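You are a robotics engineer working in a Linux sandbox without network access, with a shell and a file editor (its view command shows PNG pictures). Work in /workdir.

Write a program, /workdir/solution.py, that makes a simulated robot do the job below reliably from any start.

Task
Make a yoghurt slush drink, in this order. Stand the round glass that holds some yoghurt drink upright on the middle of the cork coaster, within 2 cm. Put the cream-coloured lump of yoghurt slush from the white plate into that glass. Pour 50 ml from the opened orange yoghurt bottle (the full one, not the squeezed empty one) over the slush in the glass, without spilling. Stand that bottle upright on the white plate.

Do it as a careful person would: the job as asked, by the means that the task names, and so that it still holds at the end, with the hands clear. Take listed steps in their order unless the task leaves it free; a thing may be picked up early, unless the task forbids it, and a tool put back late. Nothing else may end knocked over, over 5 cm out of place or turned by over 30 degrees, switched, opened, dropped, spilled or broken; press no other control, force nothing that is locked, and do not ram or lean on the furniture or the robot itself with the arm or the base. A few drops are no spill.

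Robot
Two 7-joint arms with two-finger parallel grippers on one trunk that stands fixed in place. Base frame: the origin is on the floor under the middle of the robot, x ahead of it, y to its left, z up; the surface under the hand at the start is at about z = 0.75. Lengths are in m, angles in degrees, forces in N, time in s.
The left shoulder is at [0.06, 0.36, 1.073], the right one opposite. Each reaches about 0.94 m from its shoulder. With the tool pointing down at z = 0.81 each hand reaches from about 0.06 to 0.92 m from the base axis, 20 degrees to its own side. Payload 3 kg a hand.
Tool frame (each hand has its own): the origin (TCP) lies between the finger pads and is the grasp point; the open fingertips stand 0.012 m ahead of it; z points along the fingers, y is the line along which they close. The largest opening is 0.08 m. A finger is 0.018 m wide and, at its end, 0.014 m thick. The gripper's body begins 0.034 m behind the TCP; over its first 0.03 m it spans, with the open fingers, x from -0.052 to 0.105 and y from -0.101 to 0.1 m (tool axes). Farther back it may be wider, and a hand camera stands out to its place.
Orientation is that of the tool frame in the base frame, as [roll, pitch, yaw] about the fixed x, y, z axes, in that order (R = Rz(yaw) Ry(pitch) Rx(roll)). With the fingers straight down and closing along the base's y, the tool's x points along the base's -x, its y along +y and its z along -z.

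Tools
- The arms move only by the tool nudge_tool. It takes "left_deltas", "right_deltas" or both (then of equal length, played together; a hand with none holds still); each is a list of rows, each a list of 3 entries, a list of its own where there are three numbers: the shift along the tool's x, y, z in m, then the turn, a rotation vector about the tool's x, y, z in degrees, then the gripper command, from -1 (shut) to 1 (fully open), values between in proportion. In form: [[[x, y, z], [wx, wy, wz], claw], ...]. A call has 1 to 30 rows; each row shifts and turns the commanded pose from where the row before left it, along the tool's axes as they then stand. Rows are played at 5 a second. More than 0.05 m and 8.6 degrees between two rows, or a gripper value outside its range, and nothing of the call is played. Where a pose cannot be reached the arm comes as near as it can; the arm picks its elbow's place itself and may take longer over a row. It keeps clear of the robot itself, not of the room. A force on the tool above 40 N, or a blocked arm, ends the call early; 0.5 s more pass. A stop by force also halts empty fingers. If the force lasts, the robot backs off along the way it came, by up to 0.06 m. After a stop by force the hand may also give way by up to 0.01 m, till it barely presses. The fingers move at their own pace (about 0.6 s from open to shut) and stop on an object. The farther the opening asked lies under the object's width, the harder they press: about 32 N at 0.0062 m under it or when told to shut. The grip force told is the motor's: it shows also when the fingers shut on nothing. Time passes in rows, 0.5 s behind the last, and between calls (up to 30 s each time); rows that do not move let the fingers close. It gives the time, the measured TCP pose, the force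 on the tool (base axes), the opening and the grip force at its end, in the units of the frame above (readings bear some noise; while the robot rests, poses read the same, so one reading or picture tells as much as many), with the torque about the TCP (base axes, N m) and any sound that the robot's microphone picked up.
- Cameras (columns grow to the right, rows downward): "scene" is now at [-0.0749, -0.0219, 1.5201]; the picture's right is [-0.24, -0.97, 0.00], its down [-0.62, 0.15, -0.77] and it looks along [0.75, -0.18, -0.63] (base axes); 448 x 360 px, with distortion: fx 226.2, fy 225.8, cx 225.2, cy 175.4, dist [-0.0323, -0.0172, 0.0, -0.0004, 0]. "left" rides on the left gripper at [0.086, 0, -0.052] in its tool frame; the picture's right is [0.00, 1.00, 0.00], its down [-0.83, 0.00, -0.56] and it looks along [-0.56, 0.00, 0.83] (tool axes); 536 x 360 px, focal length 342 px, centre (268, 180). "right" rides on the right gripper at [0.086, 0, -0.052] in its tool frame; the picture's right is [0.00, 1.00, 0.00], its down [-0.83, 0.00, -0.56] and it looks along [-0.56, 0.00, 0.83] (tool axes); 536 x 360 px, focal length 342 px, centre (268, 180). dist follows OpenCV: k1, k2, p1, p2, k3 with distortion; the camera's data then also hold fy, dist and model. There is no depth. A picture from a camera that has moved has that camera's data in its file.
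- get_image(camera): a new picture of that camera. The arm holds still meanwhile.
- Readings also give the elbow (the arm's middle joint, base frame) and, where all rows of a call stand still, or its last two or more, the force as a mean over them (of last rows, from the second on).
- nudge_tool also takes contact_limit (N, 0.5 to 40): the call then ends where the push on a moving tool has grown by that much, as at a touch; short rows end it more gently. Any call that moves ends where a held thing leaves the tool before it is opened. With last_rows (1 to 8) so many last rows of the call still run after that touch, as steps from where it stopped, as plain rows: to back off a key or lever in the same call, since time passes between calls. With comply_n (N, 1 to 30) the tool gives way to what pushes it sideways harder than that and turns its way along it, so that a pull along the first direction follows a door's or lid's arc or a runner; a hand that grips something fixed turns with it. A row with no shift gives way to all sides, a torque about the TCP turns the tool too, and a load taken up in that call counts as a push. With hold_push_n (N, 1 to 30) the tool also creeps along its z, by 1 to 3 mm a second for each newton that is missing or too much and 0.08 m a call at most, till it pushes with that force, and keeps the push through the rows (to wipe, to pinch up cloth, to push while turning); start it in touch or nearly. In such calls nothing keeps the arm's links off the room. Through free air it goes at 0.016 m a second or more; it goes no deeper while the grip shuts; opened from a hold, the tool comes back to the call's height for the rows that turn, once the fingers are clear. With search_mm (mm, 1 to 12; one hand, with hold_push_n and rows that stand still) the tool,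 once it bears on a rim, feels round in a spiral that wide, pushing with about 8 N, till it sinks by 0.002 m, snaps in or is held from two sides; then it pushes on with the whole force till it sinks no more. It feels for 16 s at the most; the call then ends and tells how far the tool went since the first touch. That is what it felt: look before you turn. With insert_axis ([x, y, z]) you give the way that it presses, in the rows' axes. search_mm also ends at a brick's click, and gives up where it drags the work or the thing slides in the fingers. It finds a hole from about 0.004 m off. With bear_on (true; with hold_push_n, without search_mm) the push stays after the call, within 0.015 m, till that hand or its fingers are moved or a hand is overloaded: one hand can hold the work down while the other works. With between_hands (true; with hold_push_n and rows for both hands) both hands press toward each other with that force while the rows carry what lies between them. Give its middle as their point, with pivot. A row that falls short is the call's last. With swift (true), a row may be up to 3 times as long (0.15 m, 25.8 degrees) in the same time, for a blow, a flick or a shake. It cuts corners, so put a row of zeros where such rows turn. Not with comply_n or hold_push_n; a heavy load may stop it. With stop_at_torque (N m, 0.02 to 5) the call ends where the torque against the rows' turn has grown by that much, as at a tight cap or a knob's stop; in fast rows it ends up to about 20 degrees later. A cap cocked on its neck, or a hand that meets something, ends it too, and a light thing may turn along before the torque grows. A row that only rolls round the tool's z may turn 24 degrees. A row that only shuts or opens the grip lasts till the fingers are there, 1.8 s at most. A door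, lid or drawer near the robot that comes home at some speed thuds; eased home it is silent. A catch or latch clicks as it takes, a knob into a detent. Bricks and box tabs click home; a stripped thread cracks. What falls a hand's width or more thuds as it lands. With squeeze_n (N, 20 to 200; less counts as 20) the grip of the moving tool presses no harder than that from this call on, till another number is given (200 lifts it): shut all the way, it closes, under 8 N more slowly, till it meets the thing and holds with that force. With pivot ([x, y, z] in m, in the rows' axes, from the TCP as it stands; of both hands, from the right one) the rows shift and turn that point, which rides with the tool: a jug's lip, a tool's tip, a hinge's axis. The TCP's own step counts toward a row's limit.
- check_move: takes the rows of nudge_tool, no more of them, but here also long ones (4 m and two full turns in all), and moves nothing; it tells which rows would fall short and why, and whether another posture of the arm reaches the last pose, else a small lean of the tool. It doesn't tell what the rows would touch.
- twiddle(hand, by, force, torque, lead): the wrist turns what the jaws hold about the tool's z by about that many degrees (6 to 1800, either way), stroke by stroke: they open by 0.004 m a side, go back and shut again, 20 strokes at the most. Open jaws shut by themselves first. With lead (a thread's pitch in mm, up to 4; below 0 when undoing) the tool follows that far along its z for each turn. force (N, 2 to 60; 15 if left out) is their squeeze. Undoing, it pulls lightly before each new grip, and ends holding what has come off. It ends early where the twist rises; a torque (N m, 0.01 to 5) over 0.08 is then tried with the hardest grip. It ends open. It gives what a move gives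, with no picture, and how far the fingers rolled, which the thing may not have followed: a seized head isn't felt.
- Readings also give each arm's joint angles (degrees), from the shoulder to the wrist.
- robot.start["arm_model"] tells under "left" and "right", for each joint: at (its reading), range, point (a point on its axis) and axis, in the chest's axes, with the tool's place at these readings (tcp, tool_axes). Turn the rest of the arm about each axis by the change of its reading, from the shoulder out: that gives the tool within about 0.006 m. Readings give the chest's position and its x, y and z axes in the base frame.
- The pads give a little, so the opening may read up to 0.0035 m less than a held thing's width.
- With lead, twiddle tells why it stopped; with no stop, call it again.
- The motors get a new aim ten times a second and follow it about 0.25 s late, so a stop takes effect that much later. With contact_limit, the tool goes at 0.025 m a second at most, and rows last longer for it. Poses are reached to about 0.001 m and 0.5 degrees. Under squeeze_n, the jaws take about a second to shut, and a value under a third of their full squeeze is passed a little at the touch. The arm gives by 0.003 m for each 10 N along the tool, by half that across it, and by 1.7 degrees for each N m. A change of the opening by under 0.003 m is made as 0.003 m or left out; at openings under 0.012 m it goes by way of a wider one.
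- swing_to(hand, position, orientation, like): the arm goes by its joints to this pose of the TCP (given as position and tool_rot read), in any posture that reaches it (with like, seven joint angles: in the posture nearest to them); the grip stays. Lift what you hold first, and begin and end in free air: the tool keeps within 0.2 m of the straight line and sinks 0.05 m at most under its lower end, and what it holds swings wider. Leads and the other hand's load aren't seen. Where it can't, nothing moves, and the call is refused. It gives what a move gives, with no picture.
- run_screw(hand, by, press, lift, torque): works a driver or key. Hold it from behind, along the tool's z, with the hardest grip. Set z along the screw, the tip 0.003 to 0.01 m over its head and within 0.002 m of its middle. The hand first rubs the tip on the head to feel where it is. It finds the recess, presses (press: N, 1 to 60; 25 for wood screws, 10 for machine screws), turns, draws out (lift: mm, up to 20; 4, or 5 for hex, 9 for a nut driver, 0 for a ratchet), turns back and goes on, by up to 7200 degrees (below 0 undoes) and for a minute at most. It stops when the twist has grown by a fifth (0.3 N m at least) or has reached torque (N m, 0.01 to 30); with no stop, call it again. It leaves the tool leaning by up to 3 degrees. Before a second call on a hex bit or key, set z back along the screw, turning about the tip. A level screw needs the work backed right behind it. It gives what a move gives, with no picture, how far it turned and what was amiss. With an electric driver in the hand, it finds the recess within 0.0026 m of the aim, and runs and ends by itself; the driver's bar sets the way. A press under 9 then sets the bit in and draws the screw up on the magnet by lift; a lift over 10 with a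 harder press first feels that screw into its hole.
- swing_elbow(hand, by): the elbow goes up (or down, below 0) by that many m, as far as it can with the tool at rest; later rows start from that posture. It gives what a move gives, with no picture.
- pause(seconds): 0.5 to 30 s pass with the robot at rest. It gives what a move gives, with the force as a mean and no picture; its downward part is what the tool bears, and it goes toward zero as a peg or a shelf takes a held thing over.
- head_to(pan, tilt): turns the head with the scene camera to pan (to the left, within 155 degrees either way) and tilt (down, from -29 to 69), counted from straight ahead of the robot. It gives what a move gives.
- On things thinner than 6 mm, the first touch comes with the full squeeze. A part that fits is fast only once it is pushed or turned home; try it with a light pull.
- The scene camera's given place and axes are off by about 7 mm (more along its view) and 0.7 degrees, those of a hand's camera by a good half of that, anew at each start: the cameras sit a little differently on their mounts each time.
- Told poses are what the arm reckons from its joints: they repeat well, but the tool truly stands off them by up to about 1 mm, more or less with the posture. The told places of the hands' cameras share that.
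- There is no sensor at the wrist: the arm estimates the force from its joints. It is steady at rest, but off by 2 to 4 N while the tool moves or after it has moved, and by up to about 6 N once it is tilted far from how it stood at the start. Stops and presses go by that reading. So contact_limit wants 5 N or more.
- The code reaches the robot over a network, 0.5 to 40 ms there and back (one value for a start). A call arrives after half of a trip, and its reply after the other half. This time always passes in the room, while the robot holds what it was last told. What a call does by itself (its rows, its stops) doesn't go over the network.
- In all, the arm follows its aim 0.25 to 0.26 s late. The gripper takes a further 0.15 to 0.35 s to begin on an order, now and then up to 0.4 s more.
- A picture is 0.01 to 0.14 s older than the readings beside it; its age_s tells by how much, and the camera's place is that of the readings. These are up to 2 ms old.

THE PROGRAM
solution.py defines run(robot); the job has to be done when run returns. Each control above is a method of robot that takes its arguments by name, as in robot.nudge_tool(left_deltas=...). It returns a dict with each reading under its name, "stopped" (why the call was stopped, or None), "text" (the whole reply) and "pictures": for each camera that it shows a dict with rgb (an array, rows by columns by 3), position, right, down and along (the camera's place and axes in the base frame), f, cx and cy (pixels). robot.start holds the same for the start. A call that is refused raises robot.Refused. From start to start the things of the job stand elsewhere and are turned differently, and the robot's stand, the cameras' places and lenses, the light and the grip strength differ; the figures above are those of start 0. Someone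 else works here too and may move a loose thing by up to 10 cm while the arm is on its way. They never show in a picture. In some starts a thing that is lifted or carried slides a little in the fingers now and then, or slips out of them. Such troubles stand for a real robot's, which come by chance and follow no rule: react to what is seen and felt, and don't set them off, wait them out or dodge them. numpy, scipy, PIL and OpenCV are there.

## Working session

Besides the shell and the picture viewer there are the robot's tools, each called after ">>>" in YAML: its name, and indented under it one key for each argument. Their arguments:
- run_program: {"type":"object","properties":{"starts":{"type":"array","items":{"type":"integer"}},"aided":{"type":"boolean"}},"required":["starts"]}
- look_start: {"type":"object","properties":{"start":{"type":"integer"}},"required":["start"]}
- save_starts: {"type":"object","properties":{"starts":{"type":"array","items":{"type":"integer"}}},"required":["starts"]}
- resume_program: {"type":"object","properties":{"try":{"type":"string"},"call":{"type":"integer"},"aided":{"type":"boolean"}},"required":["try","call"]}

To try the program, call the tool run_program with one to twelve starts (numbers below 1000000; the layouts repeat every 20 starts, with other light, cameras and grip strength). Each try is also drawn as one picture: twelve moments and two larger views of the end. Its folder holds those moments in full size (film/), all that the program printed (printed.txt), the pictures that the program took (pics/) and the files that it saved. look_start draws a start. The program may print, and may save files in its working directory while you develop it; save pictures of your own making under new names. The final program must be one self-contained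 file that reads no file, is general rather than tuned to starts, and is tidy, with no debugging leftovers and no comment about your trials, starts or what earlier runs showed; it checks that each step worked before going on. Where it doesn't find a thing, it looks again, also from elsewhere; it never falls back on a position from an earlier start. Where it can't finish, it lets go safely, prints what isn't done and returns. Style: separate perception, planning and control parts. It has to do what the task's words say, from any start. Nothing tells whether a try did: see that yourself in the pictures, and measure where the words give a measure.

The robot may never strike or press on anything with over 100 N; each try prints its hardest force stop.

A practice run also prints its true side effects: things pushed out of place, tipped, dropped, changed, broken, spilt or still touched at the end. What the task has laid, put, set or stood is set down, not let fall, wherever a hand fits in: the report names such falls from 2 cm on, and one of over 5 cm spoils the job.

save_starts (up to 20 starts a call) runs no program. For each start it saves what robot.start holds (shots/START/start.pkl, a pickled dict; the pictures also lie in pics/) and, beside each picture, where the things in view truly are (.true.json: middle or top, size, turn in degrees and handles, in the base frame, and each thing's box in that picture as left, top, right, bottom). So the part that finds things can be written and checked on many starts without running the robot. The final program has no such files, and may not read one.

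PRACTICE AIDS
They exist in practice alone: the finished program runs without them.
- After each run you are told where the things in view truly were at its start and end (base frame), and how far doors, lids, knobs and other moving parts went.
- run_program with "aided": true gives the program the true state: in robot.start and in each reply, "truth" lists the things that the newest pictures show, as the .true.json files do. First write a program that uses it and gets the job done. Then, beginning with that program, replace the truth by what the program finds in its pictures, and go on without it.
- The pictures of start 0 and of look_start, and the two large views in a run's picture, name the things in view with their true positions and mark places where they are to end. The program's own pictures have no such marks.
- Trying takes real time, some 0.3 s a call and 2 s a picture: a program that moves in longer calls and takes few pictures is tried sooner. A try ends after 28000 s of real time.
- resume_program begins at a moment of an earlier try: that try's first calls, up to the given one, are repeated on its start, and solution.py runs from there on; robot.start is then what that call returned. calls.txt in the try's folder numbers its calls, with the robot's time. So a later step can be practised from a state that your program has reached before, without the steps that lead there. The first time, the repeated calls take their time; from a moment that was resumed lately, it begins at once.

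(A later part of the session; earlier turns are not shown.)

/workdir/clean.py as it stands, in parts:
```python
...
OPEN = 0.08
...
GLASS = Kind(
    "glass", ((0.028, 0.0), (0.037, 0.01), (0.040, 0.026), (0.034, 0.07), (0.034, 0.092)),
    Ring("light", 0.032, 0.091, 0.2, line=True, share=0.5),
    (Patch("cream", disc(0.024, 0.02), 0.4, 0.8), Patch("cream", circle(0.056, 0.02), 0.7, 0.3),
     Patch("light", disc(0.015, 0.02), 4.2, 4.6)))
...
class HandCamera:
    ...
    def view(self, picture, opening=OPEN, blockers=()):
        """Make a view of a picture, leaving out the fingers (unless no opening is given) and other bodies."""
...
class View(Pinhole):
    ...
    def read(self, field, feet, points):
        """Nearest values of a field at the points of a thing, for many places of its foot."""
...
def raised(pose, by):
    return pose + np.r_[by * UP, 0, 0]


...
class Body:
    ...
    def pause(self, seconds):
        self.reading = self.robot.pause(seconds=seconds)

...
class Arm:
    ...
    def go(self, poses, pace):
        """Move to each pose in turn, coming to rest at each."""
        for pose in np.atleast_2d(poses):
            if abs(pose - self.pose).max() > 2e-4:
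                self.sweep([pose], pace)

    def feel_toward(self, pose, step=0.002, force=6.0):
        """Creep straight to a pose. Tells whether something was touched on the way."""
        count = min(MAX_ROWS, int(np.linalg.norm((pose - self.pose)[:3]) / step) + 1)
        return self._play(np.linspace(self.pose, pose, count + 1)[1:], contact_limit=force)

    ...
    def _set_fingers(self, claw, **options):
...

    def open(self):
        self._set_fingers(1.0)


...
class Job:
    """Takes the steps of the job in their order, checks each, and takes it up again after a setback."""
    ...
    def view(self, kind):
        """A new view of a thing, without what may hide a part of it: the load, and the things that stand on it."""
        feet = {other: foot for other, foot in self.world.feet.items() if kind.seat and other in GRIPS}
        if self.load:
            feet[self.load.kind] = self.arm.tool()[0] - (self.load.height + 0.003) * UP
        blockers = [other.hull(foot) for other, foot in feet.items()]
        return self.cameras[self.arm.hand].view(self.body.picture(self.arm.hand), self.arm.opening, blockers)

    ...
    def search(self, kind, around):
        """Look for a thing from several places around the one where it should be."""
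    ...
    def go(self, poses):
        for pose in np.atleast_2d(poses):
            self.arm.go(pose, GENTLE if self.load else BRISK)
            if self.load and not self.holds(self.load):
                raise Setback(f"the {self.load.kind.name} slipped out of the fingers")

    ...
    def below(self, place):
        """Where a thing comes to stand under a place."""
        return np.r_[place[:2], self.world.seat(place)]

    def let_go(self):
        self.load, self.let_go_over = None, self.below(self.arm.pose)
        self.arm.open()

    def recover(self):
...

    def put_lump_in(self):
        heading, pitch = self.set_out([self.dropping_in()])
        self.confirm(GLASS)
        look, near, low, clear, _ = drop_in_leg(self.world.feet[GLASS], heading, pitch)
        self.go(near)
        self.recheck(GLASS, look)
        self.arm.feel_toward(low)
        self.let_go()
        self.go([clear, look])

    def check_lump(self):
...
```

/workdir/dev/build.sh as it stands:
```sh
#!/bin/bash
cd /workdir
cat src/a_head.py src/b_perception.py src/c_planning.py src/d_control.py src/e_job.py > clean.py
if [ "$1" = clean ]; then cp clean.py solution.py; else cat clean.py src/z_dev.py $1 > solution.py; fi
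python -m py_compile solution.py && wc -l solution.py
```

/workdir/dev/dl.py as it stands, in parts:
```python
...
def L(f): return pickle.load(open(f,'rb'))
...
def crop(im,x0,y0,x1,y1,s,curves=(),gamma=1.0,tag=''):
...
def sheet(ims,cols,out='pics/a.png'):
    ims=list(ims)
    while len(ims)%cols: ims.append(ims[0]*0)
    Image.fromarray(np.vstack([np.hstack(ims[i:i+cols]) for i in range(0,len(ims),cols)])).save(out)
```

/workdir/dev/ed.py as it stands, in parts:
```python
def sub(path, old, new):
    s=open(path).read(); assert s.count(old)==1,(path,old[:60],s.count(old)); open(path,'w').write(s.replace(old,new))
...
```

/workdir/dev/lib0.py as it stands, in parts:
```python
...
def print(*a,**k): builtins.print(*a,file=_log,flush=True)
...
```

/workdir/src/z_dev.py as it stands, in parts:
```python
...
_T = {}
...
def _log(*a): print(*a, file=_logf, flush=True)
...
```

>>> run_program:
  starts: [325,327,308,309,310,311]
  aided: true

```text
start 325: the program ran to its end; ended at 252 s after 167 calls; force stops 0; side effects: none; picture: runs/044_start325/film.png
truly, at the start (base frame, m): round glass middle [0.802, -0.059, 0.796], turned -90.0 degrees; coaster middle [0.658, -0.002, 0.753], turned 41.0 degrees; lump of yoghurt slush middle [0.44, -0.13, 0.777], turned -90.0 degrees; opened yoghurt bottle middle [0.703, 0.109, 0.799], turned -171.0 degrees; side plate middle [0.44, -0.13, 0.76], turned -90.0 degrees; green ice cream ball middle [0.618, -0.352, 0.779], turned -170.0 degrees; blue ice cream ball middle [0.563, -0.32, 0.779], turned -10.0 degrees; green ice cream ball middle [0.581, -0.288, 0.779], turned -50.0 degrees; blue ice cream ball middle [0.637, -0.321, 0.779], turned -130.0 degrees; green ice cream ball middle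 [0.618, -0.288, 0.779], turned -90.0 degrees; mug middle [0.52, 0.345, 0.797], turned 110.0 degrees; small bowl middle [0.6, -0.32, 0.773], turned -90.0 degrees; green ice cream ball middle [0.6, -0.32, 0.767], turned -90.0 degrees; green ice cream ball middle [0.578, -0.333, 0.767], turned 150.0 degrees; green ice cream ball middle [0.599, -0.345, 0.767], turned -50.0 degrees; blue ice cream ball middle [0.58, -0.308, 0.767], turned 110.0 degrees
truly, at the end (base frame, m): round glass middle [0.658, -0.004, 0.802], turned -74.0 degrees; coaster middle [0.658, -0.002, 0.753], turned 41.0 degrees; lump of yoghurt slush middle [0.659, -0.011, 0.793], turned -73.0 degrees; opened yoghurt bottle middle [0.438, -0.129, 0.805], turned 99.0 degrees; side plate middle [0.44, -0.13, 0.76], turned -90.0 degrees; window handle middle [0.196, -0.799, 1.287], turned to 0.0 degrees (shut 0.0, open 90.0); paper straw middle [0.495, 0.58, 0.858], turned 145.0 degrees; paper straw middle [0.522, 0.531, 0.858], turned -84.0 degrees; paper straw middle [0.535, 0.535, 0.858], turned -50.0 degrees; paper straw middle [0.542, 0.582, 0.858], turned 48.0 degrees; paper straw middle [0.548, 0.571, 0.858], turned 15.0 degrees; paper straw middle [0.55, 0.557, 0.858], turned -14.0 degrees; lid middle [0.685, 0.55, 0.981], turned -78.0 degrees; pint glass middle [0.519, 0.561, 0.825], turned -90.0 degrees; tall glass middle [0.54, 0.45, 0.825], turned -90.0 degrees
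truly, parts that move: window handle turns from 0 (shut) to 90 (open) degrees: 0 at the start, 0 to 0 on the way, 0 at the end; syrup pump slides from 0 (shut) to 13 (open) mm: -0 at the start, -0 to -0 on the way, -0 at the end
Trying again: the right arm did not get through a move (stopped in row 5 (right hand): the held thing left the tool; the commanded pose is now the measured one).
found glass [-0.  2.]
found opened bottle [-0.3  1.7]
Trying again: the drink in the bottle could not be seen.
Done; 50 ml were poured.

start 327: the program ran to its end; ended at 228 s after 138 calls; force stops 0; side effects: none; picture: runs/044_start327/film.png
truly, at the start (base frame, m): round glass middle [0.802, -0.009, 0.796], turned -90.0 degrees; coaster middle [0.556, 0.094, 0.753], turned -130.0 degrees; lump of yoghurt slush middle [0.44, -0.08, 0.777], turned -90.0 degrees; opened yoghurt bottle middle [0.744, 0.119, 0.799], turned -90.0 degrees; side plate middle [0.44, -0.08, 0.76], turned -90.0 degrees; blue ice cream ball middle [0.637, -0.271, 0.779], turned -130.0 degrees; green ice cream ball middle [0.618, -0.238, 0.779], turned -90.0 degrees; green ice cream ball middle [0.618, -0.302, 0.779], turned -170.0 degrees; small bowl middle [0.6, -0.27, 0.773], turned -90.0 degrees; green ice cream ball middle [0.621, -0.258, 0.767], turned 30.0 degrees; blue ice cream ball middle [0.621, -0.282, 0.767], turned -10.0 degrees; green ice cream ball middle [0.6, -0.27, 0.767], turned -90.0 degrees; green ice cream ball middle [0.6, -0.245, 0.767], turned 70.0 degrees; green ice cream ball middle [0.599, -0.295, 0.767], turned -50.0 degrees; mug middle [0.52, 0.395, 0.797], turned 110.0 degrees; teaspoon middle [0.61, -0.385, 0.757], turned 6.0 degrees
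truly, at the end (base frame, m): round glass middle [0.555, 0.095, 0.802], turned -75.0 degrees; coaster middle [0.556, 0.094, 0.753], turned -130.0 degrees; opened yoghurt bottle middle [0.438, -0.08, 0.805], turned 105.0 degrees; side plate middle [0.44, -0.08, 0.76], turned -90.0 degrees; paper straw middle [0.495, 0.63, 0.858], turned 145.0 degrees; paper straw middle [0.523, 0.581, 0.858], turned -84.0 degrees; paper straw middle [0.535, 0.585, 0.858], turned -50.0 degrees; lid middle [0.685, 0.6, 0.981], turned -78.0 degrees; paper straw middle [0.542, 0.632, 0.858], turned 48.0 degrees; paper straw middle [0.55, 0.607, 0.858], turned -14.0 degrees; paper straw middle [0.548, 0.621, 0.858], turned 15.0 degrees; pint glass middle [0.52, 0.611, 0.825], turned -90.0 degrees; tall glass middle [0.54, 0.5, 0.825], turned -90.0 degrees
truly, parts that move: syrup pump slides from 0 (shut) to 13 (open) mm: -0 at the start, -0 to -0 on the way, -0 at the end; cold key of the frother slides from 0 (shut) to 2 (open) mm: -0 at the start, -0 to -0 on the way, -0 at the end
found plate [-0.8  2.9]
Trying again: the plate was not seen where it was expected.
Done; 55 ml were poured.

start 308: the program ran to its end; ended at 265 s after 153 calls; force stops 0; side effects: none; picture: runs/044_start308/film.png
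truly, at the start (base frame, m): round glass middle [0.802, -0.109, 0.796], turned -90.0 degrees; coaster middle [0.624, -0.106, 0.753], turned 150.0 degrees; lump of yoghurt slush middle [0.44, -0.18, 0.777], turned -90.0 degrees; opened yoghurt bottle middle [0.69, 0.279, 0.799], turned 112.0 degrees; side plate middle [0.44, -0.18, 0.76], turned -90.0 degrees; syrup pump middle [0.868, 0.245, 0.959], slid to -0.0 (shut 0.0, open 0.013); lid middle [0.685, 0.5, 0.981], turned -78.0 degrees; mug middle [0.52, 0.295, 0.797], turned 110.0 degrees; tall glass middle [0.54, 0.4, 0.825], turned -90.0 degrees; frother lid middle [0.86, 0.41, 0.898], turned -90.0 degrees; paper straw middle [0.535, 0.485, 0.858], turned -50.0 degrees; paper straw middle [0.523, 0.481, 0.858], turned -84.0 degrees; green ice cream ball middle [0.581, -0.338, 0.779], turned -50.0 degrees; milk carton middle [0.685, 0.5, 0.866], turned -78.0 degrees; blue ice cream ball middle [0.563, -0.37, 0.779], turned -10.0 degrees; crumpled foil lid middle [0.701, 0.132, 0.753], turned -38.0 degrees
truly, at the end (base frame, m): round glass middle [0.628, -0.105, 0.802], turned -90.0 degrees; coaster middle [0.624, -0.106, 0.753], turned 150.0 degrees; lump of yoghurt slush middle [0.631, -0.104, 0.792], turned -56.0 degrees; opened yoghurt bottle middle [0.441, -0.18, 0.805], turned 36.0 degrees; side plate middle [0.44, -0.18, 0.76], turned -90.0 degrees; paper straw middle [0.495, 0.53, 0.858], turned 145.0 degrees; paper straw middle [0.523, 0.481, 0.858], turned -84.0 degrees; paper straw middle [0.542, 0.532, 0.858], turned 48.0 degrees; paper straw middle [0.535, 0.485, 0.858], turned -50.0 degrees; paper straw middle [0.548, 0.521, 0.858], turned 15.0 degrees; paper straw middle [0.55, 0.507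, 0.858], turned -14.0 degrees; lid middle [0.685, 0.5, 0.981], turned -78.0 degrees; pint glass middle [0.52, 0.511, 0.825], turned -90.0 degrees
truly, parts that move: syrup pump slides from 0 (shut) to 13 (open) mm: -0 at the start, -0 to -0 on the way, -0 at the end; cold key of the frother slides from 0 (shut) to 2 (open) mm: -0 at the start, -0 to -0 on the way, -0 at the end; hot key of the frother slides from 0 (shut) to 2 (open) mm: -0 at the start, -0 to -0 on the way, -0 at the end
found opened bottle [-2.2 -1.1]
Trying again: the opened bottle was not seen where it was expected.
Done; 48 ml were poured.

start 309: the program ran to its end; ended at 293 s after 176 calls; force stops 0; side effects: none; picture: runs/044_start309/film.png
truly, at the start (base frame, m): round glass middle [0.802, -0.059, 0.796], turned -90.0 degrees; coaster middle [0.473, 0.099, 0.753], turned -56.0 degrees; lump of yoghurt slush middle [0.44, -0.13, 0.777], turned -90.0 degrees; opened yoghurt bottle middle [0.661, 0.357, 0.799], turned 57.0 degrees; side plate middle [0.44, -0.13, 0.76], turned -90.0 degrees; green ice cream ball middle [0.581, -0.288, 0.779], turned -50.0 degrees; green ice cream ball middle [0.618, -0.288, 0.779], turned -90.0 degrees; blue ice cream ball middle [0.563, -0.32, 0.779], turned -10.0 degrees; green ice cream ball middle [0.6, -0.295, 0.767], turned 70.0 degrees; blue ice cream ball middle [0.58, -0.308, 0.767], turned 110.0 degrees; blue ice cream ball middle [0.637, -0.321, 0.779], turned -130.0 degrees; small bowl middle [0.6, -0.32, 0.773], turned -90.0 degrees; green ice cream ball middle [0.621, -0.308, 0.767], turned 30.0 degrees; green ice cream ball middle [0.6, -0.32, 0.767], turned -90.0 degrees; green ice cream ball middle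 [0.578, -0.333, 0.767], turned 150.0 degrees; green ice cream ball middle [0.618, -0.352, 0.779], turned -170.0 degrees
truly, at the end (base frame, m): round glass middle [0.478, 0.092, 0.802], turned -55.0 degrees; coaster middle [0.474, 0.099, 0.753], turned -56.0 degrees; lump of yoghurt slush middle [0.482, 0.097, 0.793], turned -168.0 degrees; opened yoghurt bottle middle [0.441, -0.132, 0.805], turned -35.0 degrees; side plate middle [0.44, -0.13, 0.76], turned -90.0 degrees; paper straw middle [0.495, 0.58, 0.858], turned 145.0 degrees; paper straw middle [0.523, 0.531, 0.858], turned -84.0 degrees; paper straw middle [0.535, 0.535, 0.858], turned -50.0 degrees; paper straw middle [0.542, 0.582, 0.858], turned 48.0 degrees; paper straw middle [0.548, 0.571, 0.858], turned 15.0 degrees; paper straw middle [0.55, 0.557, 0.858], turned -14.0 degrees; lid middle [0.685, 0.55, 0.981], turned -78.0 degrees; pint glass middle [0.52, 0.561, 0.825], turned -90.0 degrees; tall glass middle [0.54, 0.45, 0.825], turned -90.0 degrees
truly, parts that move: syrup pump slides from 0 (shut) to 13 (open) mm: -0 at the start, -0 to -0 on the way, -0 at the end; cold key of the frother slides from 0 (shut) to 2 (open) mm: -0 at the start, -0 to -0 on the way, -0 at the end; hot key of the frother slides from 0 (shut) to 2 (open) mm: -0 at the start, -0 to -0 on the way, -0 at the end
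found glass [-1.9  0.9]
Trying again: the glass was not seen where it was expected.
Done; 52 ml were poured.

start 310: the program ran to its end; ended at 176 s after 105 calls; force stops 0; side effects: none; picture: runs/044_start310/film.png
truly, at the start (base frame, m): round glass middle [0.802, -0.159, 0.796], turned -90.0 degrees; coaster middle [0.639, -0.094, 0.753], turned -72.0 degrees; lump of yoghurt slush middle [0.44, -0.23, 0.777], turned -90.0 degrees; opened yoghurt bottle middle [0.604, 0.065, 0.799], turned 60.0 degrees; side plate middle [0.44, -0.23, 0.76], turned -90.0 degrees; green ice cream ball middle [0.581, -0.388, 0.779], turned -50.0 degrees; blue ice cream ball middle [0.563, -0.42, 0.779], turned -10.0 degrees; syrup pump middle [0.868, 0.195, 0.959], slid to -0.0 (shut 0.0, open 0.013); green ice cream ball middle [0.618, -0.388, 0.779], turned -90.0 degrees; blue ice cream ball middle [0.58, -0.408, 0.767], turned 110.0 degrees; green ice cream ball middle [0.6, -0.395, 0.767], turned 70.0 degrees; small bowl middle [0.6, -0.42, 0.773], turned -90.0 degrees; green ice cream ball middle [0.578, -0.433, 0.767], turned 150.0 degrees; green ice cream ball middle [0.6, -0.42, 0.767], turned -90.0 degrees; blue ice cream ball middle [0.637, -0.421, 0.779], turned -130.0 degrees; green ice cream ball middle [0.618, -0.452, 0.779], turned -170.0 degrees
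truly, at the end (base frame, m): round glass middle [0.642, -0.099, 0.802], turned -74.0 degrees; coaster middle [0.639, -0.094, 0.753], turned -72.0 degrees; opened yoghurt bottle middle [0.513, -0.099, 0.799], turned 30.0 degrees; side plate middle [0.44, -0.23, 0.76], turned -90.0 degrees; paper straw middle [0.542, 0.482, 0.858], turned 48.0 degrees; paper straw middle [0.548, 0.471, 0.858], turned 15.0 degrees; paper straw middle [0.55, 0.457, 0.858], turned -14.0 degrees; lid middle [0.685, 0.45, 0.981], turned -78.0 degrees; pint glass middle [0.519, 0.461, 0.825], turned -90.0 degrees
truly, parts that move: syrup pump slides from 0 (shut) to 13 (open) mm: -0 at the start, -0 to -0 on the way, -0 at the end; blender speed dial turns from 0 (shut) to 120 (open) degrees: 0 at the start, 0 to 0 on the way, 0 at the end; blender drive turns from 0 (shut) to 180 (open) degrees: -0 at the start, -0 to -0 on the way, -0 at the end
Stopped: made up.
Not done: pour 50 ml (0 ml were poured); stand the bottle on the plate; let the drink come to rest.

start 311: the program ran to its end; ended at 232 s after 142 calls; force stops 0; side effects: none; picture: runs/044_start311/film.png
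truly, at the start (base frame, m): round glass middle [0.802, -0.109, 0.796], turned -90.0 degrees; coaster middle [0.366, 0.032, 0.753], turned 139.0 degrees; lump of yoghurt slush middle [0.44, -0.18, 0.777], turned -90.0 degrees; opened yoghurt bottle middle [0.677, 0.316, 0.799], turned -89.0 degrees; side plate middle [0.44, -0.18, 0.76], turned -90.0 degrees; syrup pump middle [0.868, 0.245, 0.959], slid to -0.0 (shut 0.0, open 0.013); lid middle [0.685, 0.5, 0.981], turned -78.0 degrees; mug middle [0.52, 0.295, 0.797], turned 110.0 degrees; tall glass middle [0.54, 0.4, 0.825], turned -90.0 degrees; frother lid middle [0.86, 0.41, 0.898], turned -90.0 degrees; milk carton middle [0.685, 0.5, 0.866], turned -78.0 degrees; paper straw middle [0.55, 0.507, 0.858], turned -14.0 degrees; crumpled foil lid middle [0.701, 0.132, 0.753], turned -38.0 degrees; paper straw middle [0.548, 0.521, 0.858], turned 15.0 degrees; green ice cream ball middle [0.581, -0.338, 0.779], turned -50.0 degrees; vanilla syrup bottle middle [0.885, 0.245, 0.838], turned -90.0 degrees
truly, at the end (base frame, m): round glass middle [0.37, 0.028, 0.802], turned -58.0 degrees; coaster middle [0.366, 0.032, 0.753], turned 139.0 degrees; lump of yoghurt slush middle [0.374, 0.029, 0.793], turned 156.0 degrees; opened yoghurt bottle middle [0.439, -0.181, 0.805], turned 48.0 degrees; side plate middle [0.44, -0.18, 0.76], turned -90.0 degrees; paper straw middle [0.542, 0.532, 0.858], turned 48.0 degrees; paper straw middle [0.548, 0.521, 0.858], turned 15.0 degrees; paper straw middle [0.55, 0.507, 0.858], turned -14.0 degrees; lid middle [0.685, 0.5, 0.981], turned -78.0 degrees; pint glass middle [0.52, 0.511, 0.825], turned -90.0 degrees
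truly, parts that move: syrup pump slides from 0 (shut) to 13 (open) mm: -0 at the start, -0 to -0 on the way, -0 at the end; blender drive turns from 0 (shut) to 180 (open) degrees: -0 at the start, -0 to -0 on the way, -0 at the end; cold key of the frother slides from 0 (shut) to 2 (open) mm: -0 at the start, -0 to -0 on the way, -0 at the end; hot key of the frother slides from 0 (shut) to 2 (open) mm: -0 at the start, -0 to -0 on the way, -0 at the end
Trying again: the plate was not seen in its place from close by.
found plate [-2.  -3.2]
Trying again: the plate was not seen where it was expected.
Done; 54 ml were poured.
```

```bash
cd /workdir && grep -v '^    t' runs/044_start309/log.txt | grep -v '  plans' | cut -c1-170 | sed -n 1,60p
```

```text
world {'glass': (array([ 0.801, -0.061,  0.75 ]), array([-1. , -1.8])), 'coaster': (array([0.471, 0.097, 0.75 ]), array([-2., -2.])), 'plate': (array([ 0.439, -0.133,  0.
PLAN right (1.38, [[255.0, 95.0], [285.0, 95.0]], 'z', array([1.2  , 1.001, 1.001])) 05:43:25
  p16 spot glass 0.015 (0.98, array([ 0.802, -0.06 ,  0.75 ]), array([-0. , -0.6]))
  p17 spot glass 0.012 (0.95, array([ 0.8 , -0.06,  0.75]), array([-1.6, -0.7]))
PLAN right (1.31, [[285.0, 95.0]], 'z', array([0.868, 0.899, 0.899])) 05:43:50
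  p18 spot coaster 0.015 (1.0, array([0.473, 0.098, 0.75 ]), array([-0.2, -1.5]))
  p19 spot coaster 0.012 (1.0, array([0.473, 0.097, 0.75 ]), array([-0.2, -1.6]))
  p20 spot glass 0.015 (1.0, array([0.472, 0.096, 0.756]), array([-0.8, -0.7]))
  p21 spot coaster 0.015 (1.0, array([0.474, 0.098, 0.75 ]), array([ 0.6, -1.2]))
PLAN right (0.16, [[210.0, 90.0]], 'z', array([1.007, 1.2  , 1.2  ])) 05:44:28
PLAN left (0.14, [[-180.0, 107.0]], 'z', array([1.2  , 0.943, 0.943])) 05:44:36
MEASURE p22 gauge 7.5 fill 103.2 tilt 66.8
PLAN left (0.25, [[-240.0, 90.0], [-225.0, 90.0]], 'z', array([0.943, 0.958, 0.958])) 05:44:45
  p23 spot lump of slush 0.015 (1.0, array([ 0.439, -0.128,  0.756]), array([-0.6,  1.8]))
  p24 spot lump of slush 0.012 (0.94, array([ 0.439, -0.127,  0.756]), array([-0.5,  2.8]))
PLAN left (0.11, [[-225.0, 90.0]], 'z', array([0.822, 0.963, 0.963])) 05:45:06
  p25 spot glass 0.015 (1.0, array([0.473, 0.099, 0.756]), array([-0.3,  1.6]))
  p26 spot glass 0.012 (1.0, array([0.472, 0.098, 0.756]), array([-0.5,  1.5]))
PLAN left (0.01, [[-225.0, 90.0]], 'z', array([0.963, 1.008, 1.008])) 05:46:34
  p27 spot glass 0.015 (0.12, array([0.472, 0.086, 0.756]), array([-24.8,  -8.2]))
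PLAN left (0.02, [[-225.0, 90.0]], 'z', array([1.008, 1.096, 1.096])) 05:46:56
  p28 spot glass 0.13 (0.98, array([0.496, 0.096, 0.756]), array([-1.8,  1.6]))
PLAN left (0.02, [[-210.0, 90.0]], 'z', array([1.096, 1.096, 1.096])) 05:47:19
  p29 spot glass 0.13 (0.73, array([0.496, 0.094, 0.756]), array([-2., -0.]))
PLAN left (0.05, [[-210.0, 90.0]], 'z', array([1.096, 1.008, 1.008])) 05:48:46
  p30 spot glass 0.015 (1.0, array([0.497, 0.094, 0.756]), array([-0.5,  0.9]))
MEASURE p30 shows_slush True
PLAN left (0.13, [[-195.0, 95.0], [-195.0, 95.0]], 'z', array([1.008, 1.007, 1.007])) 05:50:26
  p31 spot glass 0.015 (1.0, array([0.499, 0.093, 0.756]), array([-0.3,  0.3]))
  p32 spot glass 0.012 (1.0, array([0.495, 0.094, 0.756]), array([-3.6,  1.1]))
PLAN left (0.07, [[-195.0, 95.0]], 'z', array([0.874, 0.899, 0.899])) 05:53:05
  p33 spot coaster 0.015 (1.0, array([0.472, 0.1  , 0.75 ]), array([-1.1,  0.8]))
  p34 spot coaster 0.012 (1.0, array([0.473, 0.1  , 0.75 ]), array([-0.4,  0.6]))
  p35 spot glass 0.015 (1.0, array([0.472, 0.099, 0.756]), array([-0.4,  0.4]))
  p36 spot coaster 0.015 (1.0, array([0.472, 0.099, 0.75 ]), array([-1., -0.]))
PLAN left (0.33, [[-165.0, 90.0], [-210.0, 90.0]], 'z', array([1.007, 1.007, 1.007])) 05:56:05
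  p37 spot opened bottle 0.015 (1.0, array([0.66 , 0.356, 0.75 ]), array([-1.1, -1.3]))
  p38 spot opened bottle 0.012 (1.0, array([0.66 , 0.357, 0.75 ]), array([-0.7, -0.5]))
PLAN left (0.1, [[-210.0, 90.0]], 'z', array([0.868, 0.893, 0.893])) 05:58:44
PLAN left (0.98, [[-120.0, 38.0], [-210.0, 38.0], [-165.0, 38.0]], 'z', array([1.007, 0.967, 0.967])) 06:04:48
  p39 spot opened bottle 0.015 (0.98, array([ 0.632, -0.018,  0.75 ]), array([ 1. , -1.7]))
  p40 spot opened bottle 0.012 (0.78, array([ 0.631, -0.017,  0.75 ]), array([ 0.3, -1.1]))
PLAN left (0.78, [[-210.0, 38.0], [-165.0, 38.0]], 'z', array([0.868, 0.954, 0.954])) 06:07:20
  p41 spot glass 0.015 (1.0, array([0.477, 0.094, 0.756]), array([-1.1,  0.9]))
MEASURE p42 find_mouth [0.553 0.052 0.922]
MEASURE p42 mouth [-0.211  0.614  1.352] 1.2s
  p43 spot glass 0.012 (1.0, array([0.477, 0.094, 0.756]), array([-0.7,  0.6]))
MEASURE p44 find_level 0.048
PLAN left (0.25, [[-165.0, 38.0]], 'z', array([0.905, 0.899, 0.899])) 06:13:17
  p45 spot plate 0.015 (1.0, array([ 0.441, -0.131,  0.75 ]), array([ 0.7, -0.9]))
  p46 spot plate 0.012 (1.0, array([ 0.441, -0.131,  0.75 ]), array([ 0.5, -0.9]))
  p47 spot opened bottle 0.015 (1.0, array([ 0.441, -0.133,  0.756]), array([-0.4, -1.1]))
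  p48 spot plate 0.015 (1.0, array([ 0.44 , -0.131,  0.75 ]), array([-0. , -1.4]))
PLAN left (0.25, [[-180.0, 90.0]], 'z', array([0.973, 0.963, 0.963])) 06:14:42
  p49 spot glass 0.015 (1.0, array([0.478, 0.093, 0.756]), array([0.1, 0.8]))
MEASURE p50 shows_sloshing False
PLAN left (0.14, [[-135.0, 90.0]], 'z', array([0.963, 1.2  , 1.2  ])) 06:14:52
```

```bash
cd /workdir && cat dev/dl.py | sed -n 20,60p; cat dev/r8.py; grep -h MEASURE runs/044_start327/log.txt runs/044_start311/log.txt runs/044_start325/log.txt runs/044_start308/log.txt | cut -c1-120
```

```text
    d=L(f); h=d['hand']; v=cams(run or os.path.dirname(f))[h].view(d['pic'],d['read'][h+'_grip_width'],blockers)
    return d,v
def crop(im,x0,y0,x1,y1,s,curves=(),gamma=1.0,tag=''):
    im=np.ascontiguousarray(im[y0:y1,x0:x1]); 
    if im.ndim==2: im=np.repeat(im[...,None],3,2)
    im=(255*(np.clip(im,0,255)/255.)**gamma).astype(np.uint8); im=cv2.resize(im,None,fx=s,fy=s,interpolation=cv2.INTER_CUBIC)
    for px,col in curves:
        for p in (px-[x0,y0]+0.5)*s-0.5:
            if np.isfinite(p).all() and abs(p).max()<5000: cv2.circle(im,(int(round(p[0])),int(round(p[1]))),1,col,-1)
    cv2.putText(im,tag,(2,12),0,0.42,(255,0,0),1)
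    return im
def sheet(ims,cols,out='pics/a.png'):
    ims=list(ims)
    while len(ims)%cols: ims.append(ims[0]*0)
    Image.fromarray(np.vstack([np.hstack(ims[i:i+cols]) for i in range(0,len(ims),cols)])).save(out)
from dl import *
ims=[]
for run in sorted(glob.glob(sys.argv[1])):
    f=sorted(glob.glob(run+'/p[0-9][0-9].pkl'))[-1]
    d=L(f); h=d['hand']; v=cams(run)[h].view(d['pic'],None)
    c=v.project(d['feet']['coaster']+[0,0,0.0]).astype(int)
    y0=min(max(c[1]-130,0),360-260); x0=min(max(c[0]-150,0),536-300)
    ims.append(crop(d['pic']['rgb'],x0,y0,x0+300,y0+260,1,tag=f'{run[-3:]} {f[-7:-4]}'))
sheet(ims,4)
MEASURE p22 gauge 7.3 fill 103.4 tilt 66.7
MEASURE p27 shows_slush True
MEASURE p31 find_mouth [0.474 0.119 0.924]
MEASURE p31 mouth [ 1.643 -0.874  0.195] 1.2s
MEASURE p33 find_level 0.05
MEASURE p42 shows_sloshing False
MEASURE p22 gauge 7.1 fill 103.7 tilt 66.6
MEASURE p27 shows_slush True
MEASURE p31 find_mouth [ 0.43  -0.031  0.922]
MEASURE p31 mouth [-0.446  1.056  0.968] 1.2s
MEASURE p33 find_level 0.049
MEASURE p44 shows_sloshing False
MEASURE p31 gauge 6.5 fill 104.5 tilt 66.3
MEASURE p36 shows_slush True
MEASURE p40 find_mouth [0.698 0.067 0.917]
MEASURE p40 mouth [-2.294 -0.012  6.855] 1.2s
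MEASURE p42 find_level 0.045000000000000005
MEASURE p48 shows_sloshing False
MEASURE p22 gauge 6.7 fill 104.2 tilt 66.4
MEASURE p27 shows_slush True
MEASURE p34 find_mouth [ 0.542 -0.103  0.922]
MEASURE p34 mouth [ 0.39  -0.996  1.763] 1.2s
MEASURE p36 find_level 0.044000000000000004
MEASURE p42 shows_sloshing True
MEASURE p44 shows_sloshing False
```

```bash
cd /workdir && awk '/p25 spot/,/p31 spot/' runs/044_start309/log.txt | cut -c1-190 && python - <<'EOF'
import sys; sys.path.insert(0,'dev')
from dl import *
ims=[]
for n in (26,27,28,29,30,31,32,35,41):
    d=L(f'runs/044_start309/p{n}.pkl')
    T=d['truth']; print(n,d['read']['time_s'],[ (k[:5],T[k]['centre'],{a:b for a,b in T[k].items() if 'turn' in a or 'tilt' in a}) for k in ('round glass','lump of yoghurt slush','coaster')])
    ims.append(crop(d['pic']['rgb'],68,0,468,360,1,tag=str(n)))
sheet(ims[:6],3)
EOF
```

```text
  p25 spot glass 0.015 (1.0, array([0.473, 0.099, 0.756]), array([-0.3,  1.6]))
    t129.1 l n5 [0.4726, 0.0986, 0.9135] w 0.0567 F [1.1, -0.6, 1.1] q [39, 4, -7, 139, 1, 36, -13] 
  p26 spot glass 0.012 (1.0, array([0.472, 0.098, 0.756]), array([-0.5,  1.5]))
    t135.0 l n26 [0.4723, 0.0988, 0.8637] w 0.0567 F [0.2, -0.4, 0.0] q [39, 11, -6, 140, 3, 29, -15] 
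    t136.5 l n3 [0.4724, 0.099, 0.8635] w 0.0798 F [0.2, -0.5, 0.5] q [39, 11, -6, 140, 2, 29, -15] 
    t138.7 l n3 [0.4733, 0.0984, 0.8938] w 0.0798 F [1.2, -0.7, 1.6] q [39, 7, -6, 139, 2, 34, -14] 
    t140.0 l n4 [0.4698, 0.1013, 0.9628] w 0.0798 F [0.0, -1.7, 0.2] q [38, -2, -6, 138, 0, 43, -13] 
  plans left n=44 0.0s 0.01
  plans right n=42 0.0s 0.16
  plans left n=44 0.0s 0.01
PLAN left (0.01, [[-225.0, 90.0]], 'z', array([0.963, 1.008, 1.008])) 05:46:34
    t141.3 l n3 [0.4533, 0.1172, 1.008] w 0.0798 F [1.0, -0.6, 0.1] q [38, -10, -6, 140, -1, 50, -12] 
  p27 spot glass 0.015 (0.12, array([0.472, 0.086, 0.756]), array([-24.8,  -8.2]))
  plans left n=45 0.1s 0.02
PLAN left (0.02, [[-225.0, 90.0]], 'z', array([1.008, 1.096, 1.096])) 05:46:56
    t143.0 l n5 [0.4199, 0.1513, 1.0951] w 0.0798 F [0.6, -1.1, 1.5] q [39, -24, -8, 140, -4, 64, -12] 
  p28 spot glass 0.13 (0.98, array([0.496, 0.096, 0.756]), array([-1.8,  1.6]))
  plans left n=46 0.0s 0.02
PLAN left (0.02, [[-210.0, 90.0]], 'z', array([1.096, 1.096, 1.096])) 05:47:19
    t144.5 l n4 [0.4084, 0.226, 1.0963] w 0.0798 F [1.0, 0.1, 0.4] q [32, -33, -10, 146, -6, 66, -4] 
  p29 spot glass 0.13 (0.73, array([0.496, 0.094, 0.756]), array([-2., -0.]))
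    t147.8 l n3 [0.4083, 0.2258, 1.0963] w 0.0798 F [0.7, -0.3, 0.5] q [32, -33, -10, 146, -6, 66, -4] 
  plans left n=44 0.0s 0.05
  plans right n=42 0.0s 0.16
  plans left n=44 0.0s 0.05
PLAN left (0.05, [[-210.0, 90.0]], 'z', array([1.096, 1.008, 1.008])) 05:48:46
    t150.7 l n6 [0.4727, 0.1085, 1.0064] w 0.0798 F [-0.4, 0.4, 1.3] q [37, -6, -5, 136, -1, 50, 2] 
  p30 spot glass 0.015 (1.0, array([0.497, 0.094, 0.756]), array([-0.5,  0.9]))
MEASURE p30 shows_slush True
  plans left n=90 1.4s 0.13
  plans right n=90 1.3s 0.26
  plans left n=90 1.4s 0.13
PLAN left (0.13, [[-195.0, 95.0], [-195.0, 95.0]], 'z', array([1.008, 1.007, 1.007])) 05:50:26
    t156.0 l n3 [0.4662, 0.1032, 1.0079] w 0.0798 F [1.0, -0.6, 1.0] q [36, -8, -3, 138, -2, 48, 19] 
  p31 spot glass 0.015 (1.0, array([0.499, 0.093, 0.756]), array([-0.3,  0.3]))
26 129.1 [('round', [0.473, 0.097, 0.802], {'tilt': 0}), ('lump ', [0.473, 0.097, 0.909], {'tilt': 3}), ('coast', [0.473, 0.099, 0.753], {'tilt': 0})]
27 141.3 [('round', [0.497, 0.094, 0.802], {'tilt': 0}), ('lump ', [0.501, 0.092, 0.782], {'tilt': 4}), ('coast', [0.473, 0.099, 0.753], {'tilt': 0})]
28 143.0 [('round', [0.498, 0.094, 0.802], {'tilt': 0}), ('lump ', [0.503, 0.093, 0.782], {'tilt': 1}), ('coast', [0.473, 0.099, 0.753], {'tilt': 0})]
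29 144.5 [('round', [0.498, 0.094, 0.802], {'tilt': 0}), ('lump ', [0.502, 0.091, 0.782], {'tilt': 4}), ('coast', [0.473, 0.099, 0.753], {'tilt': 0})]
30 150.7 [('round', [0.498, 0.093, 0.802], {'tilt': 0}), ('lump ', [0.499, 0.092, 0.782], {'tilt': 3}), ('coast', [0.473, 0.099, 0.753], {'tilt': 0})]
31 156.0 [('round', [0.499, 0.093, 0.802], {'tilt': 0}), ('lump ', [0.499, 0.089, 0.781], {'tilt': 2}), ('coast', [0.473, 0.099, 0.753], {'tilt': 0})]
32 157.6 [('round', [0.499, 0.093, 0.802], {'tilt': 0}), ('lump ', [0.505, 0.09, 0.783], {'tilt': 5}), ('coast', [0.473, 0.099, 0.753], {'tilt': 0})]
35 178.6 [('round', [0.472, 0.099, 0.802], {'tilt': 0}), ('lump ', [0.476, 0.093, 0.783], {'tilt': 6}), ('coast', [0.473, 0.099, 0.753], {'tilt': 0})]
41 241.5 [('round', [0.478, 0.093, 0.802], {'tilt': 0}), ('lump ', [0.481, 0.097, 0.783], {'tilt': 5}), ('coast', [0.474, 0.099, 0.753], {'tilt': 0})]
```

View /workdir/pics/a.png

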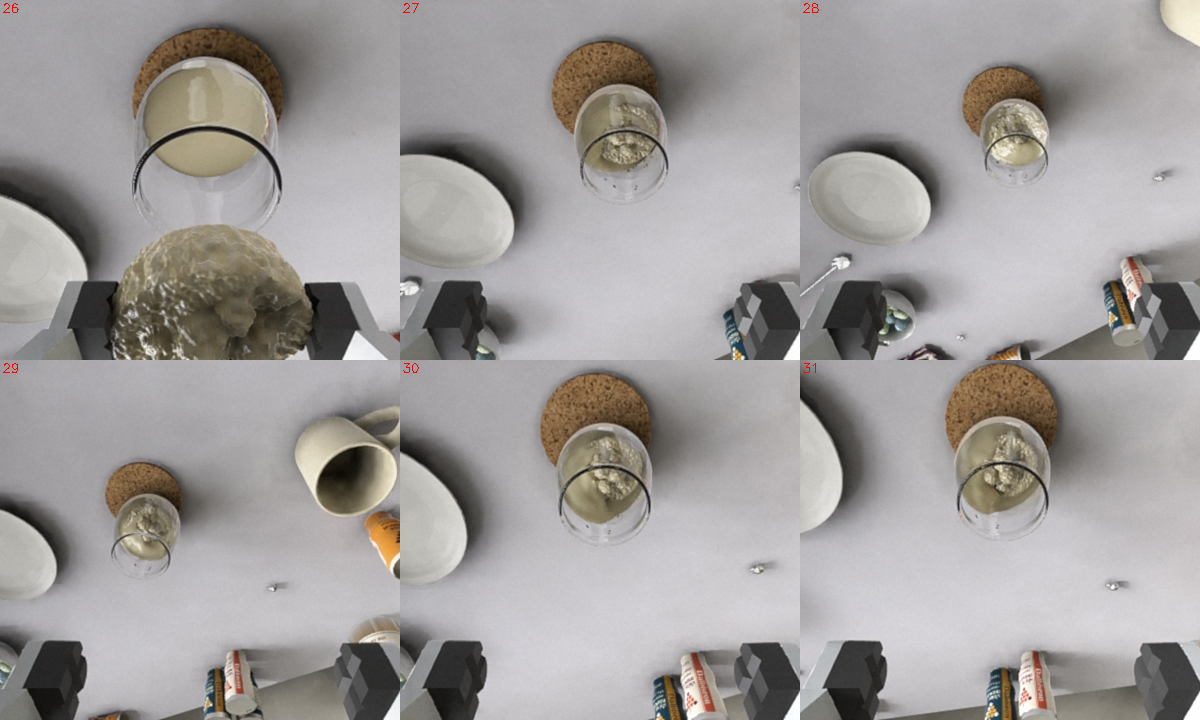

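```bash
cd /workdir && cat > dev/m3.py <<'EOF'
import glob,re,numpy as np
out=[]
for f in sorted(glob.glob('runs/0*/log.txt')):
    L=open(f).read().split('\n'); ev=[]; stage=0
    for l in L:
        if 'spot lump' in l: stage=1; ev=[]
        m=re.search(r'spot glass ([\d.]+) \(([\d.]+), array\(\[(.*?)\]\)',l)
        if m and stage and float(m[2])>0.5: ev.append(np.array(eval(m[3]))[:2]*1e3)
    if len(ev)>=3:
        d=[np.linalg.norm(e-ev[1]) for e in ev[2:]]
        slosh=[l.split()[-1][0] for l in L if 'shows_sloshing' in l]
        print(f[5:17].ljust(13),'drop',(ev[2]-ev[1]).round(),'then',np.round(d).astype(int).tolist(),''.join(slosh))
EOF
python dev/m3.py
```

```text
008_start0/l  drop [ 2. 11.] then [11, 11, 11, 1] 
008_start13/  drop [-1.  1.] then [1] 
010_start0/l  drop [ 1. -1.] then [1, 1, 1, 1, 1] 
010_start13/  drop [0. 6.] then [6, 4, 4, 4, 4, 5, 4] 
020_start26/  drop [ 0. -2.] then [2, 12, 7] 
020_start29/  drop [-1.  0.] then [1, 1, 1] 
020_start33/  drop [3. 9.] then [9, 8, 7] 
020_start36/  drop [-8. -5.] then [9] 
031_start101  drop [0. 0.] then [0, 2, 4, 4] 
031_start106  drop [ 0. -4.] then [4, 3, 3] 
031_start109  drop [ 0. -1.] then [1, 1, 0, 1] 
031_start113  drop [6. 1.] then [6, 11, 11, 11, 11] 
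031_start116  drop [ 3. -4.] then [5, 5, 5, 5] 
031_start118  drop [ 0. -1.] then [1, 4, 5, 4, 4] 
032_start200  drop [2. 0.] then [2, 8, 9, 8] F
032_start202  drop [-3.  4.] then [5, 4, 4, 4] F
032_start203  drop [14.  8.] then [16, 18, 18, 18, 18] TF
032_start204  drop [ 0. -2.] then [2, 7, 9, 8, 8] TF
032_start205  drop [ 1. -1.] then [1, 5, 6, 4] F
032_start206  drop [3. 3.] then [4, 8, 8, 6] F
032_start207  drop [1. 0.] then [1, 3, 4, 4, 4] TF
032_start209  drop [2. 1.] then [2, 2, 2, 3] F
042_start208  drop [ 1. -1.] then [1, 6, 6, 6, 6] TF
042_start210  drop [1. 1.] then [1, 4, 4, 3] F
042_start211  drop [0. 0.] then [0, 1, 1, 0] F
042_start212  drop [-1.  0.] then [1, 2, 1, 4, 4] TF
042_start214  drop [ 2. -1.] then [2, 4, 4, 5] F
042_start215  drop [1. 0.] then [1, 5, 6, 5] F
042_start217  drop [0. 3.] then [3, 2, 2, 2] F
042_start219  drop [ 0. -1.] then [1, 4, 4, 6, 6] TF
044_start308  drop [0. 6.] then [6, 6, 6, 5, 5] TF
044_start309  drop [24. -2.] then [24, 24, 25, 27, 23, 1, 6, 6, 8] F
044_start310  drop [0. 2.] then [2, 3] 
044_start311  drop [1. 0.] then [1, 3, 4, 5] F
044_start325  drop [0. 0.] then [0, 2, 2, 1] F
044_start327  drop [-1.  0.] then [1, 1, 0, 0] F
```

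```bash
cd /workdir && grep -h -A2 'stopped in row' runs/044_start31*/log.txt | cut -c1-230 | head -14; ls dev/; grep -n -i 'contact' runs/044_start311/calls.txt | head -5 | cut -c1-300
```

```text
    t90.2 r n27 [0.6386, -0.0951, 0.835] w 0.072 F [-0.7, 0.5, -0.2] q [13, 33, 12, 111, -7, 32, -32] stopped in row 24 (right hand): the force on the tool changed by as much as was asked; the commanded pose now 
    t91.7 r n3 [0.6386, -0.0951, 0.835] w 0.0801 F [-0.7, 0.8, -0.2] q [13, 33, 12, 111, -7, 32, -32] 
    t93.8 r n3 [0.6361, -0.0981, 0.8808] w 0.0801 F [0.0, 0.7, -2.0] q [11, 28, 13, 112, -5, 37, -33] 
--
    t165.1 r n27 [0.5139, -0.0995, 0.8283] w 0.0432 F [-1.1, 2.5, -0.3] q [35, 30, 9, 120, -62, 67, -31] stopped in row 23 (right hand): the force on the tool changed by as much as was asked; the commanded pose now 
    t166.6 r n3 [0.5139, -0.0995, 0.8283] w 0.0801 F [-1.0, 2.8, -0.2] q [35, 30, 9, 120, -62, 67, -31] 
    t168.9 r n4 [0.5015, -0.0789, 0.8791] w 0.0801 F [-1.4, 2.6, -2.4] q [37, 24, 11, 121, -58, 71, -34] 
--
    t93.5 r n27 [0.3655, 0.0306, 0.8342] w 0.0722 F [1.0, -0.7, -0.7] q [26, 18, 23, 140, -7, 21, -50] stopped in row 23 (right hand): the force on the tool changed by as much as was asked; the commanded pose now 
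    t95.2 r n3 [0.3655, 0.0306, 0.8343] w 0.0801 F [0.8, -0.6, -0.5] q [26, 18, 23, 140, -7, 21, -50] 
    t97.3 r n3 [0.3663, 0.0267, 0.88] w 0.0801 F [0.0, -0.5, -2.7] q [23, 10, 27, 141, -1, 27, -54] 
--
    t214.8 l n27 [0.4382, -0.1819, 0.836] w 0.0426 F [-3.7, 0.2, -0.2] q [41, 51, 6, 78, 34, 78, 45] stopped in row 23 (left hand): the force on the tool changed by as much as was asked; the commanded pose now l
    t216.6 l n3 [0.4381, -0.1818, 0.836] w 0.0801 F [-3.9, 0.2, -0.1] q [41, 51, 6, 78, 34, 78, 45] 
after.pkl
b1.py
b2.py
b3.py
b4.py
b5.py
ba.py
ba2.py
build.sh
cal.pkl
calf.pkl
cam.py
dl.py
ed.py
f1.py
f2.py
f3.py
f4.py
f5.py
g1.py
g2.py
g3.py
g4.py
g5.py
g6.py
h1.py
k1.py
kin.py
l1.py
lib0.py
lt.py
lu.py
m1.py
m2.py
m3.py
mont.py
pk.py
pv.py
q1.py
q2.py
q3.py
q4.py
q5.py
r1.py
r10.py
r11.py
r12.py
r13.py
r2.py
r3.py
r4.py
r5.py
r6.py
r7.py
r8.py
r9.py
s3.py
sim.py
solution_keep.py
st1.py
sweep.py
sweep2.py
t1.py
t2.py
t3.py
t4.py
t5.py
t6.py
tr.py
vs.py
vz.py
x_c1.py
x_c2.py
x_d1.py
x_d2.py
x_d3.py
x_drop.py
x_e1.py
x_e2.py
x_e3.py
x_e4.py
x_lib.py
x_m.py
x_n.py
x_p1.py
x_p2.py
x_t.py
x_w1.py
x_w2.py
x_w3.py
x_w4.py
x_w5.py
```

```bash
cd /workdir && cat dev/x_drop.py | head -50; cat dev/ed.py
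```

```text
def run(robot):
    body = Body(robot); arm = Arm(body, 'right'); arm.claw = -1.0
    def tell(tag):
        r = robot.get_image(camera='scene')
        t = {x['name']: x for x in r['truth']}
        _log(tag, body.reading['time_s'], body.reading['right_position'], body.reading['right_grip_width'], *[(t[k]['centre'], t[k]['tilt']) for k in ('round glass', 'lump of yoghurt slush') if k in t], [v for k, v in body.reading.items() if 'sound' in k or 'heard' in k])
    tell('start')
    arm.claw = 1.0
    for i in range(5):
        t=_time.time()
        body.nudge('right', [[[0,0,0],[0,0,0],1.0]]); tell('open'); _log(_time.time()-t)
    arm.go(raised(arm.pose,0.03),BRISK); tell('up')
def sub(path, old, new):
    s=open(path).read(); assert s.count(old)==1,(path,old[:60],s.count(old)); open(path,'w').write(s.replace(old,new))
def cut(path, first, last, new=''):
    s=open(path).read(); i=s.index(first); j=s.index(last,i) if last else len(s); open(path,'w').write(s[:i]+new+s[j:])
A,B,C,D,J=['/workdir/src/'+n+'.py' for n in 'a_head b_perception c_planning d_control e_job'.split()]
```

```bash
cd /workdir && cp -r src src_044 && cat > /tmp/e2.py <<'EOF'
import sys; sys.path.insert(0,'dev')
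from ed import *
sub(D,'''    def open(self):
        self._set_fingers(1.0)
''','''    def open(self, opening=OPEN):
        self._set_fingers(2 * opening / OPEN - 1)
''')
sub(J,'''    def let_go(self):
        self.load, self.let_go_over = None, self.below(self.arm.pose)
        self.arm.open()
''','''    def let_go(self, opening=OPEN):
        self.load, self.let_go_over = None, self.below(self.arm.pose)
        self.arm.open(opening)
''')
sub(J,'''    def put_lump_in(self):
''','''    def put_lump_in(self):
        """The fingers do not fit into the glass: they rest on its rim and hold it still while the lump slides in."""
''')
sub(J,'''        self.arm.feel_toward(low)
        self.let_go()
        self.go([clear, look])
''','''        if self.arm.feel_toward(raised(low, -0.007)):
            self.go(raised(self.arm.pose, -0.002))
        self.let_go(self.arm.opening + 0.005)
        self.body.pause(1.0)
        self.go(low)
        self.arm.open()
        self.go([clear, look])
''')
EOF
python /tmp/e2.py && cat > dev/x_r.py <<'EOF'


_run0 = run
def run(robot):
    ns = Job.next_step
    def nxt(self):
        self.fill = 103.0
        if self.lump_in:
            self.body.pause(4.0); self.view(GLASS)
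            _log('END', *[(_T[k]['centre'], _T[k]['tilt']) for k in ('round glass', 'lump of yoghurt slush', 'coaster')])
            return None
        return ns(self)
    Job.next_step = nxt
    Job.finish = lambda self: None
    Job.left_undone = lambda self: ['-']
    _run0(robot)
EOF
dev/build.sh dev/x_r.py
```

```text
1545 solution.py
```

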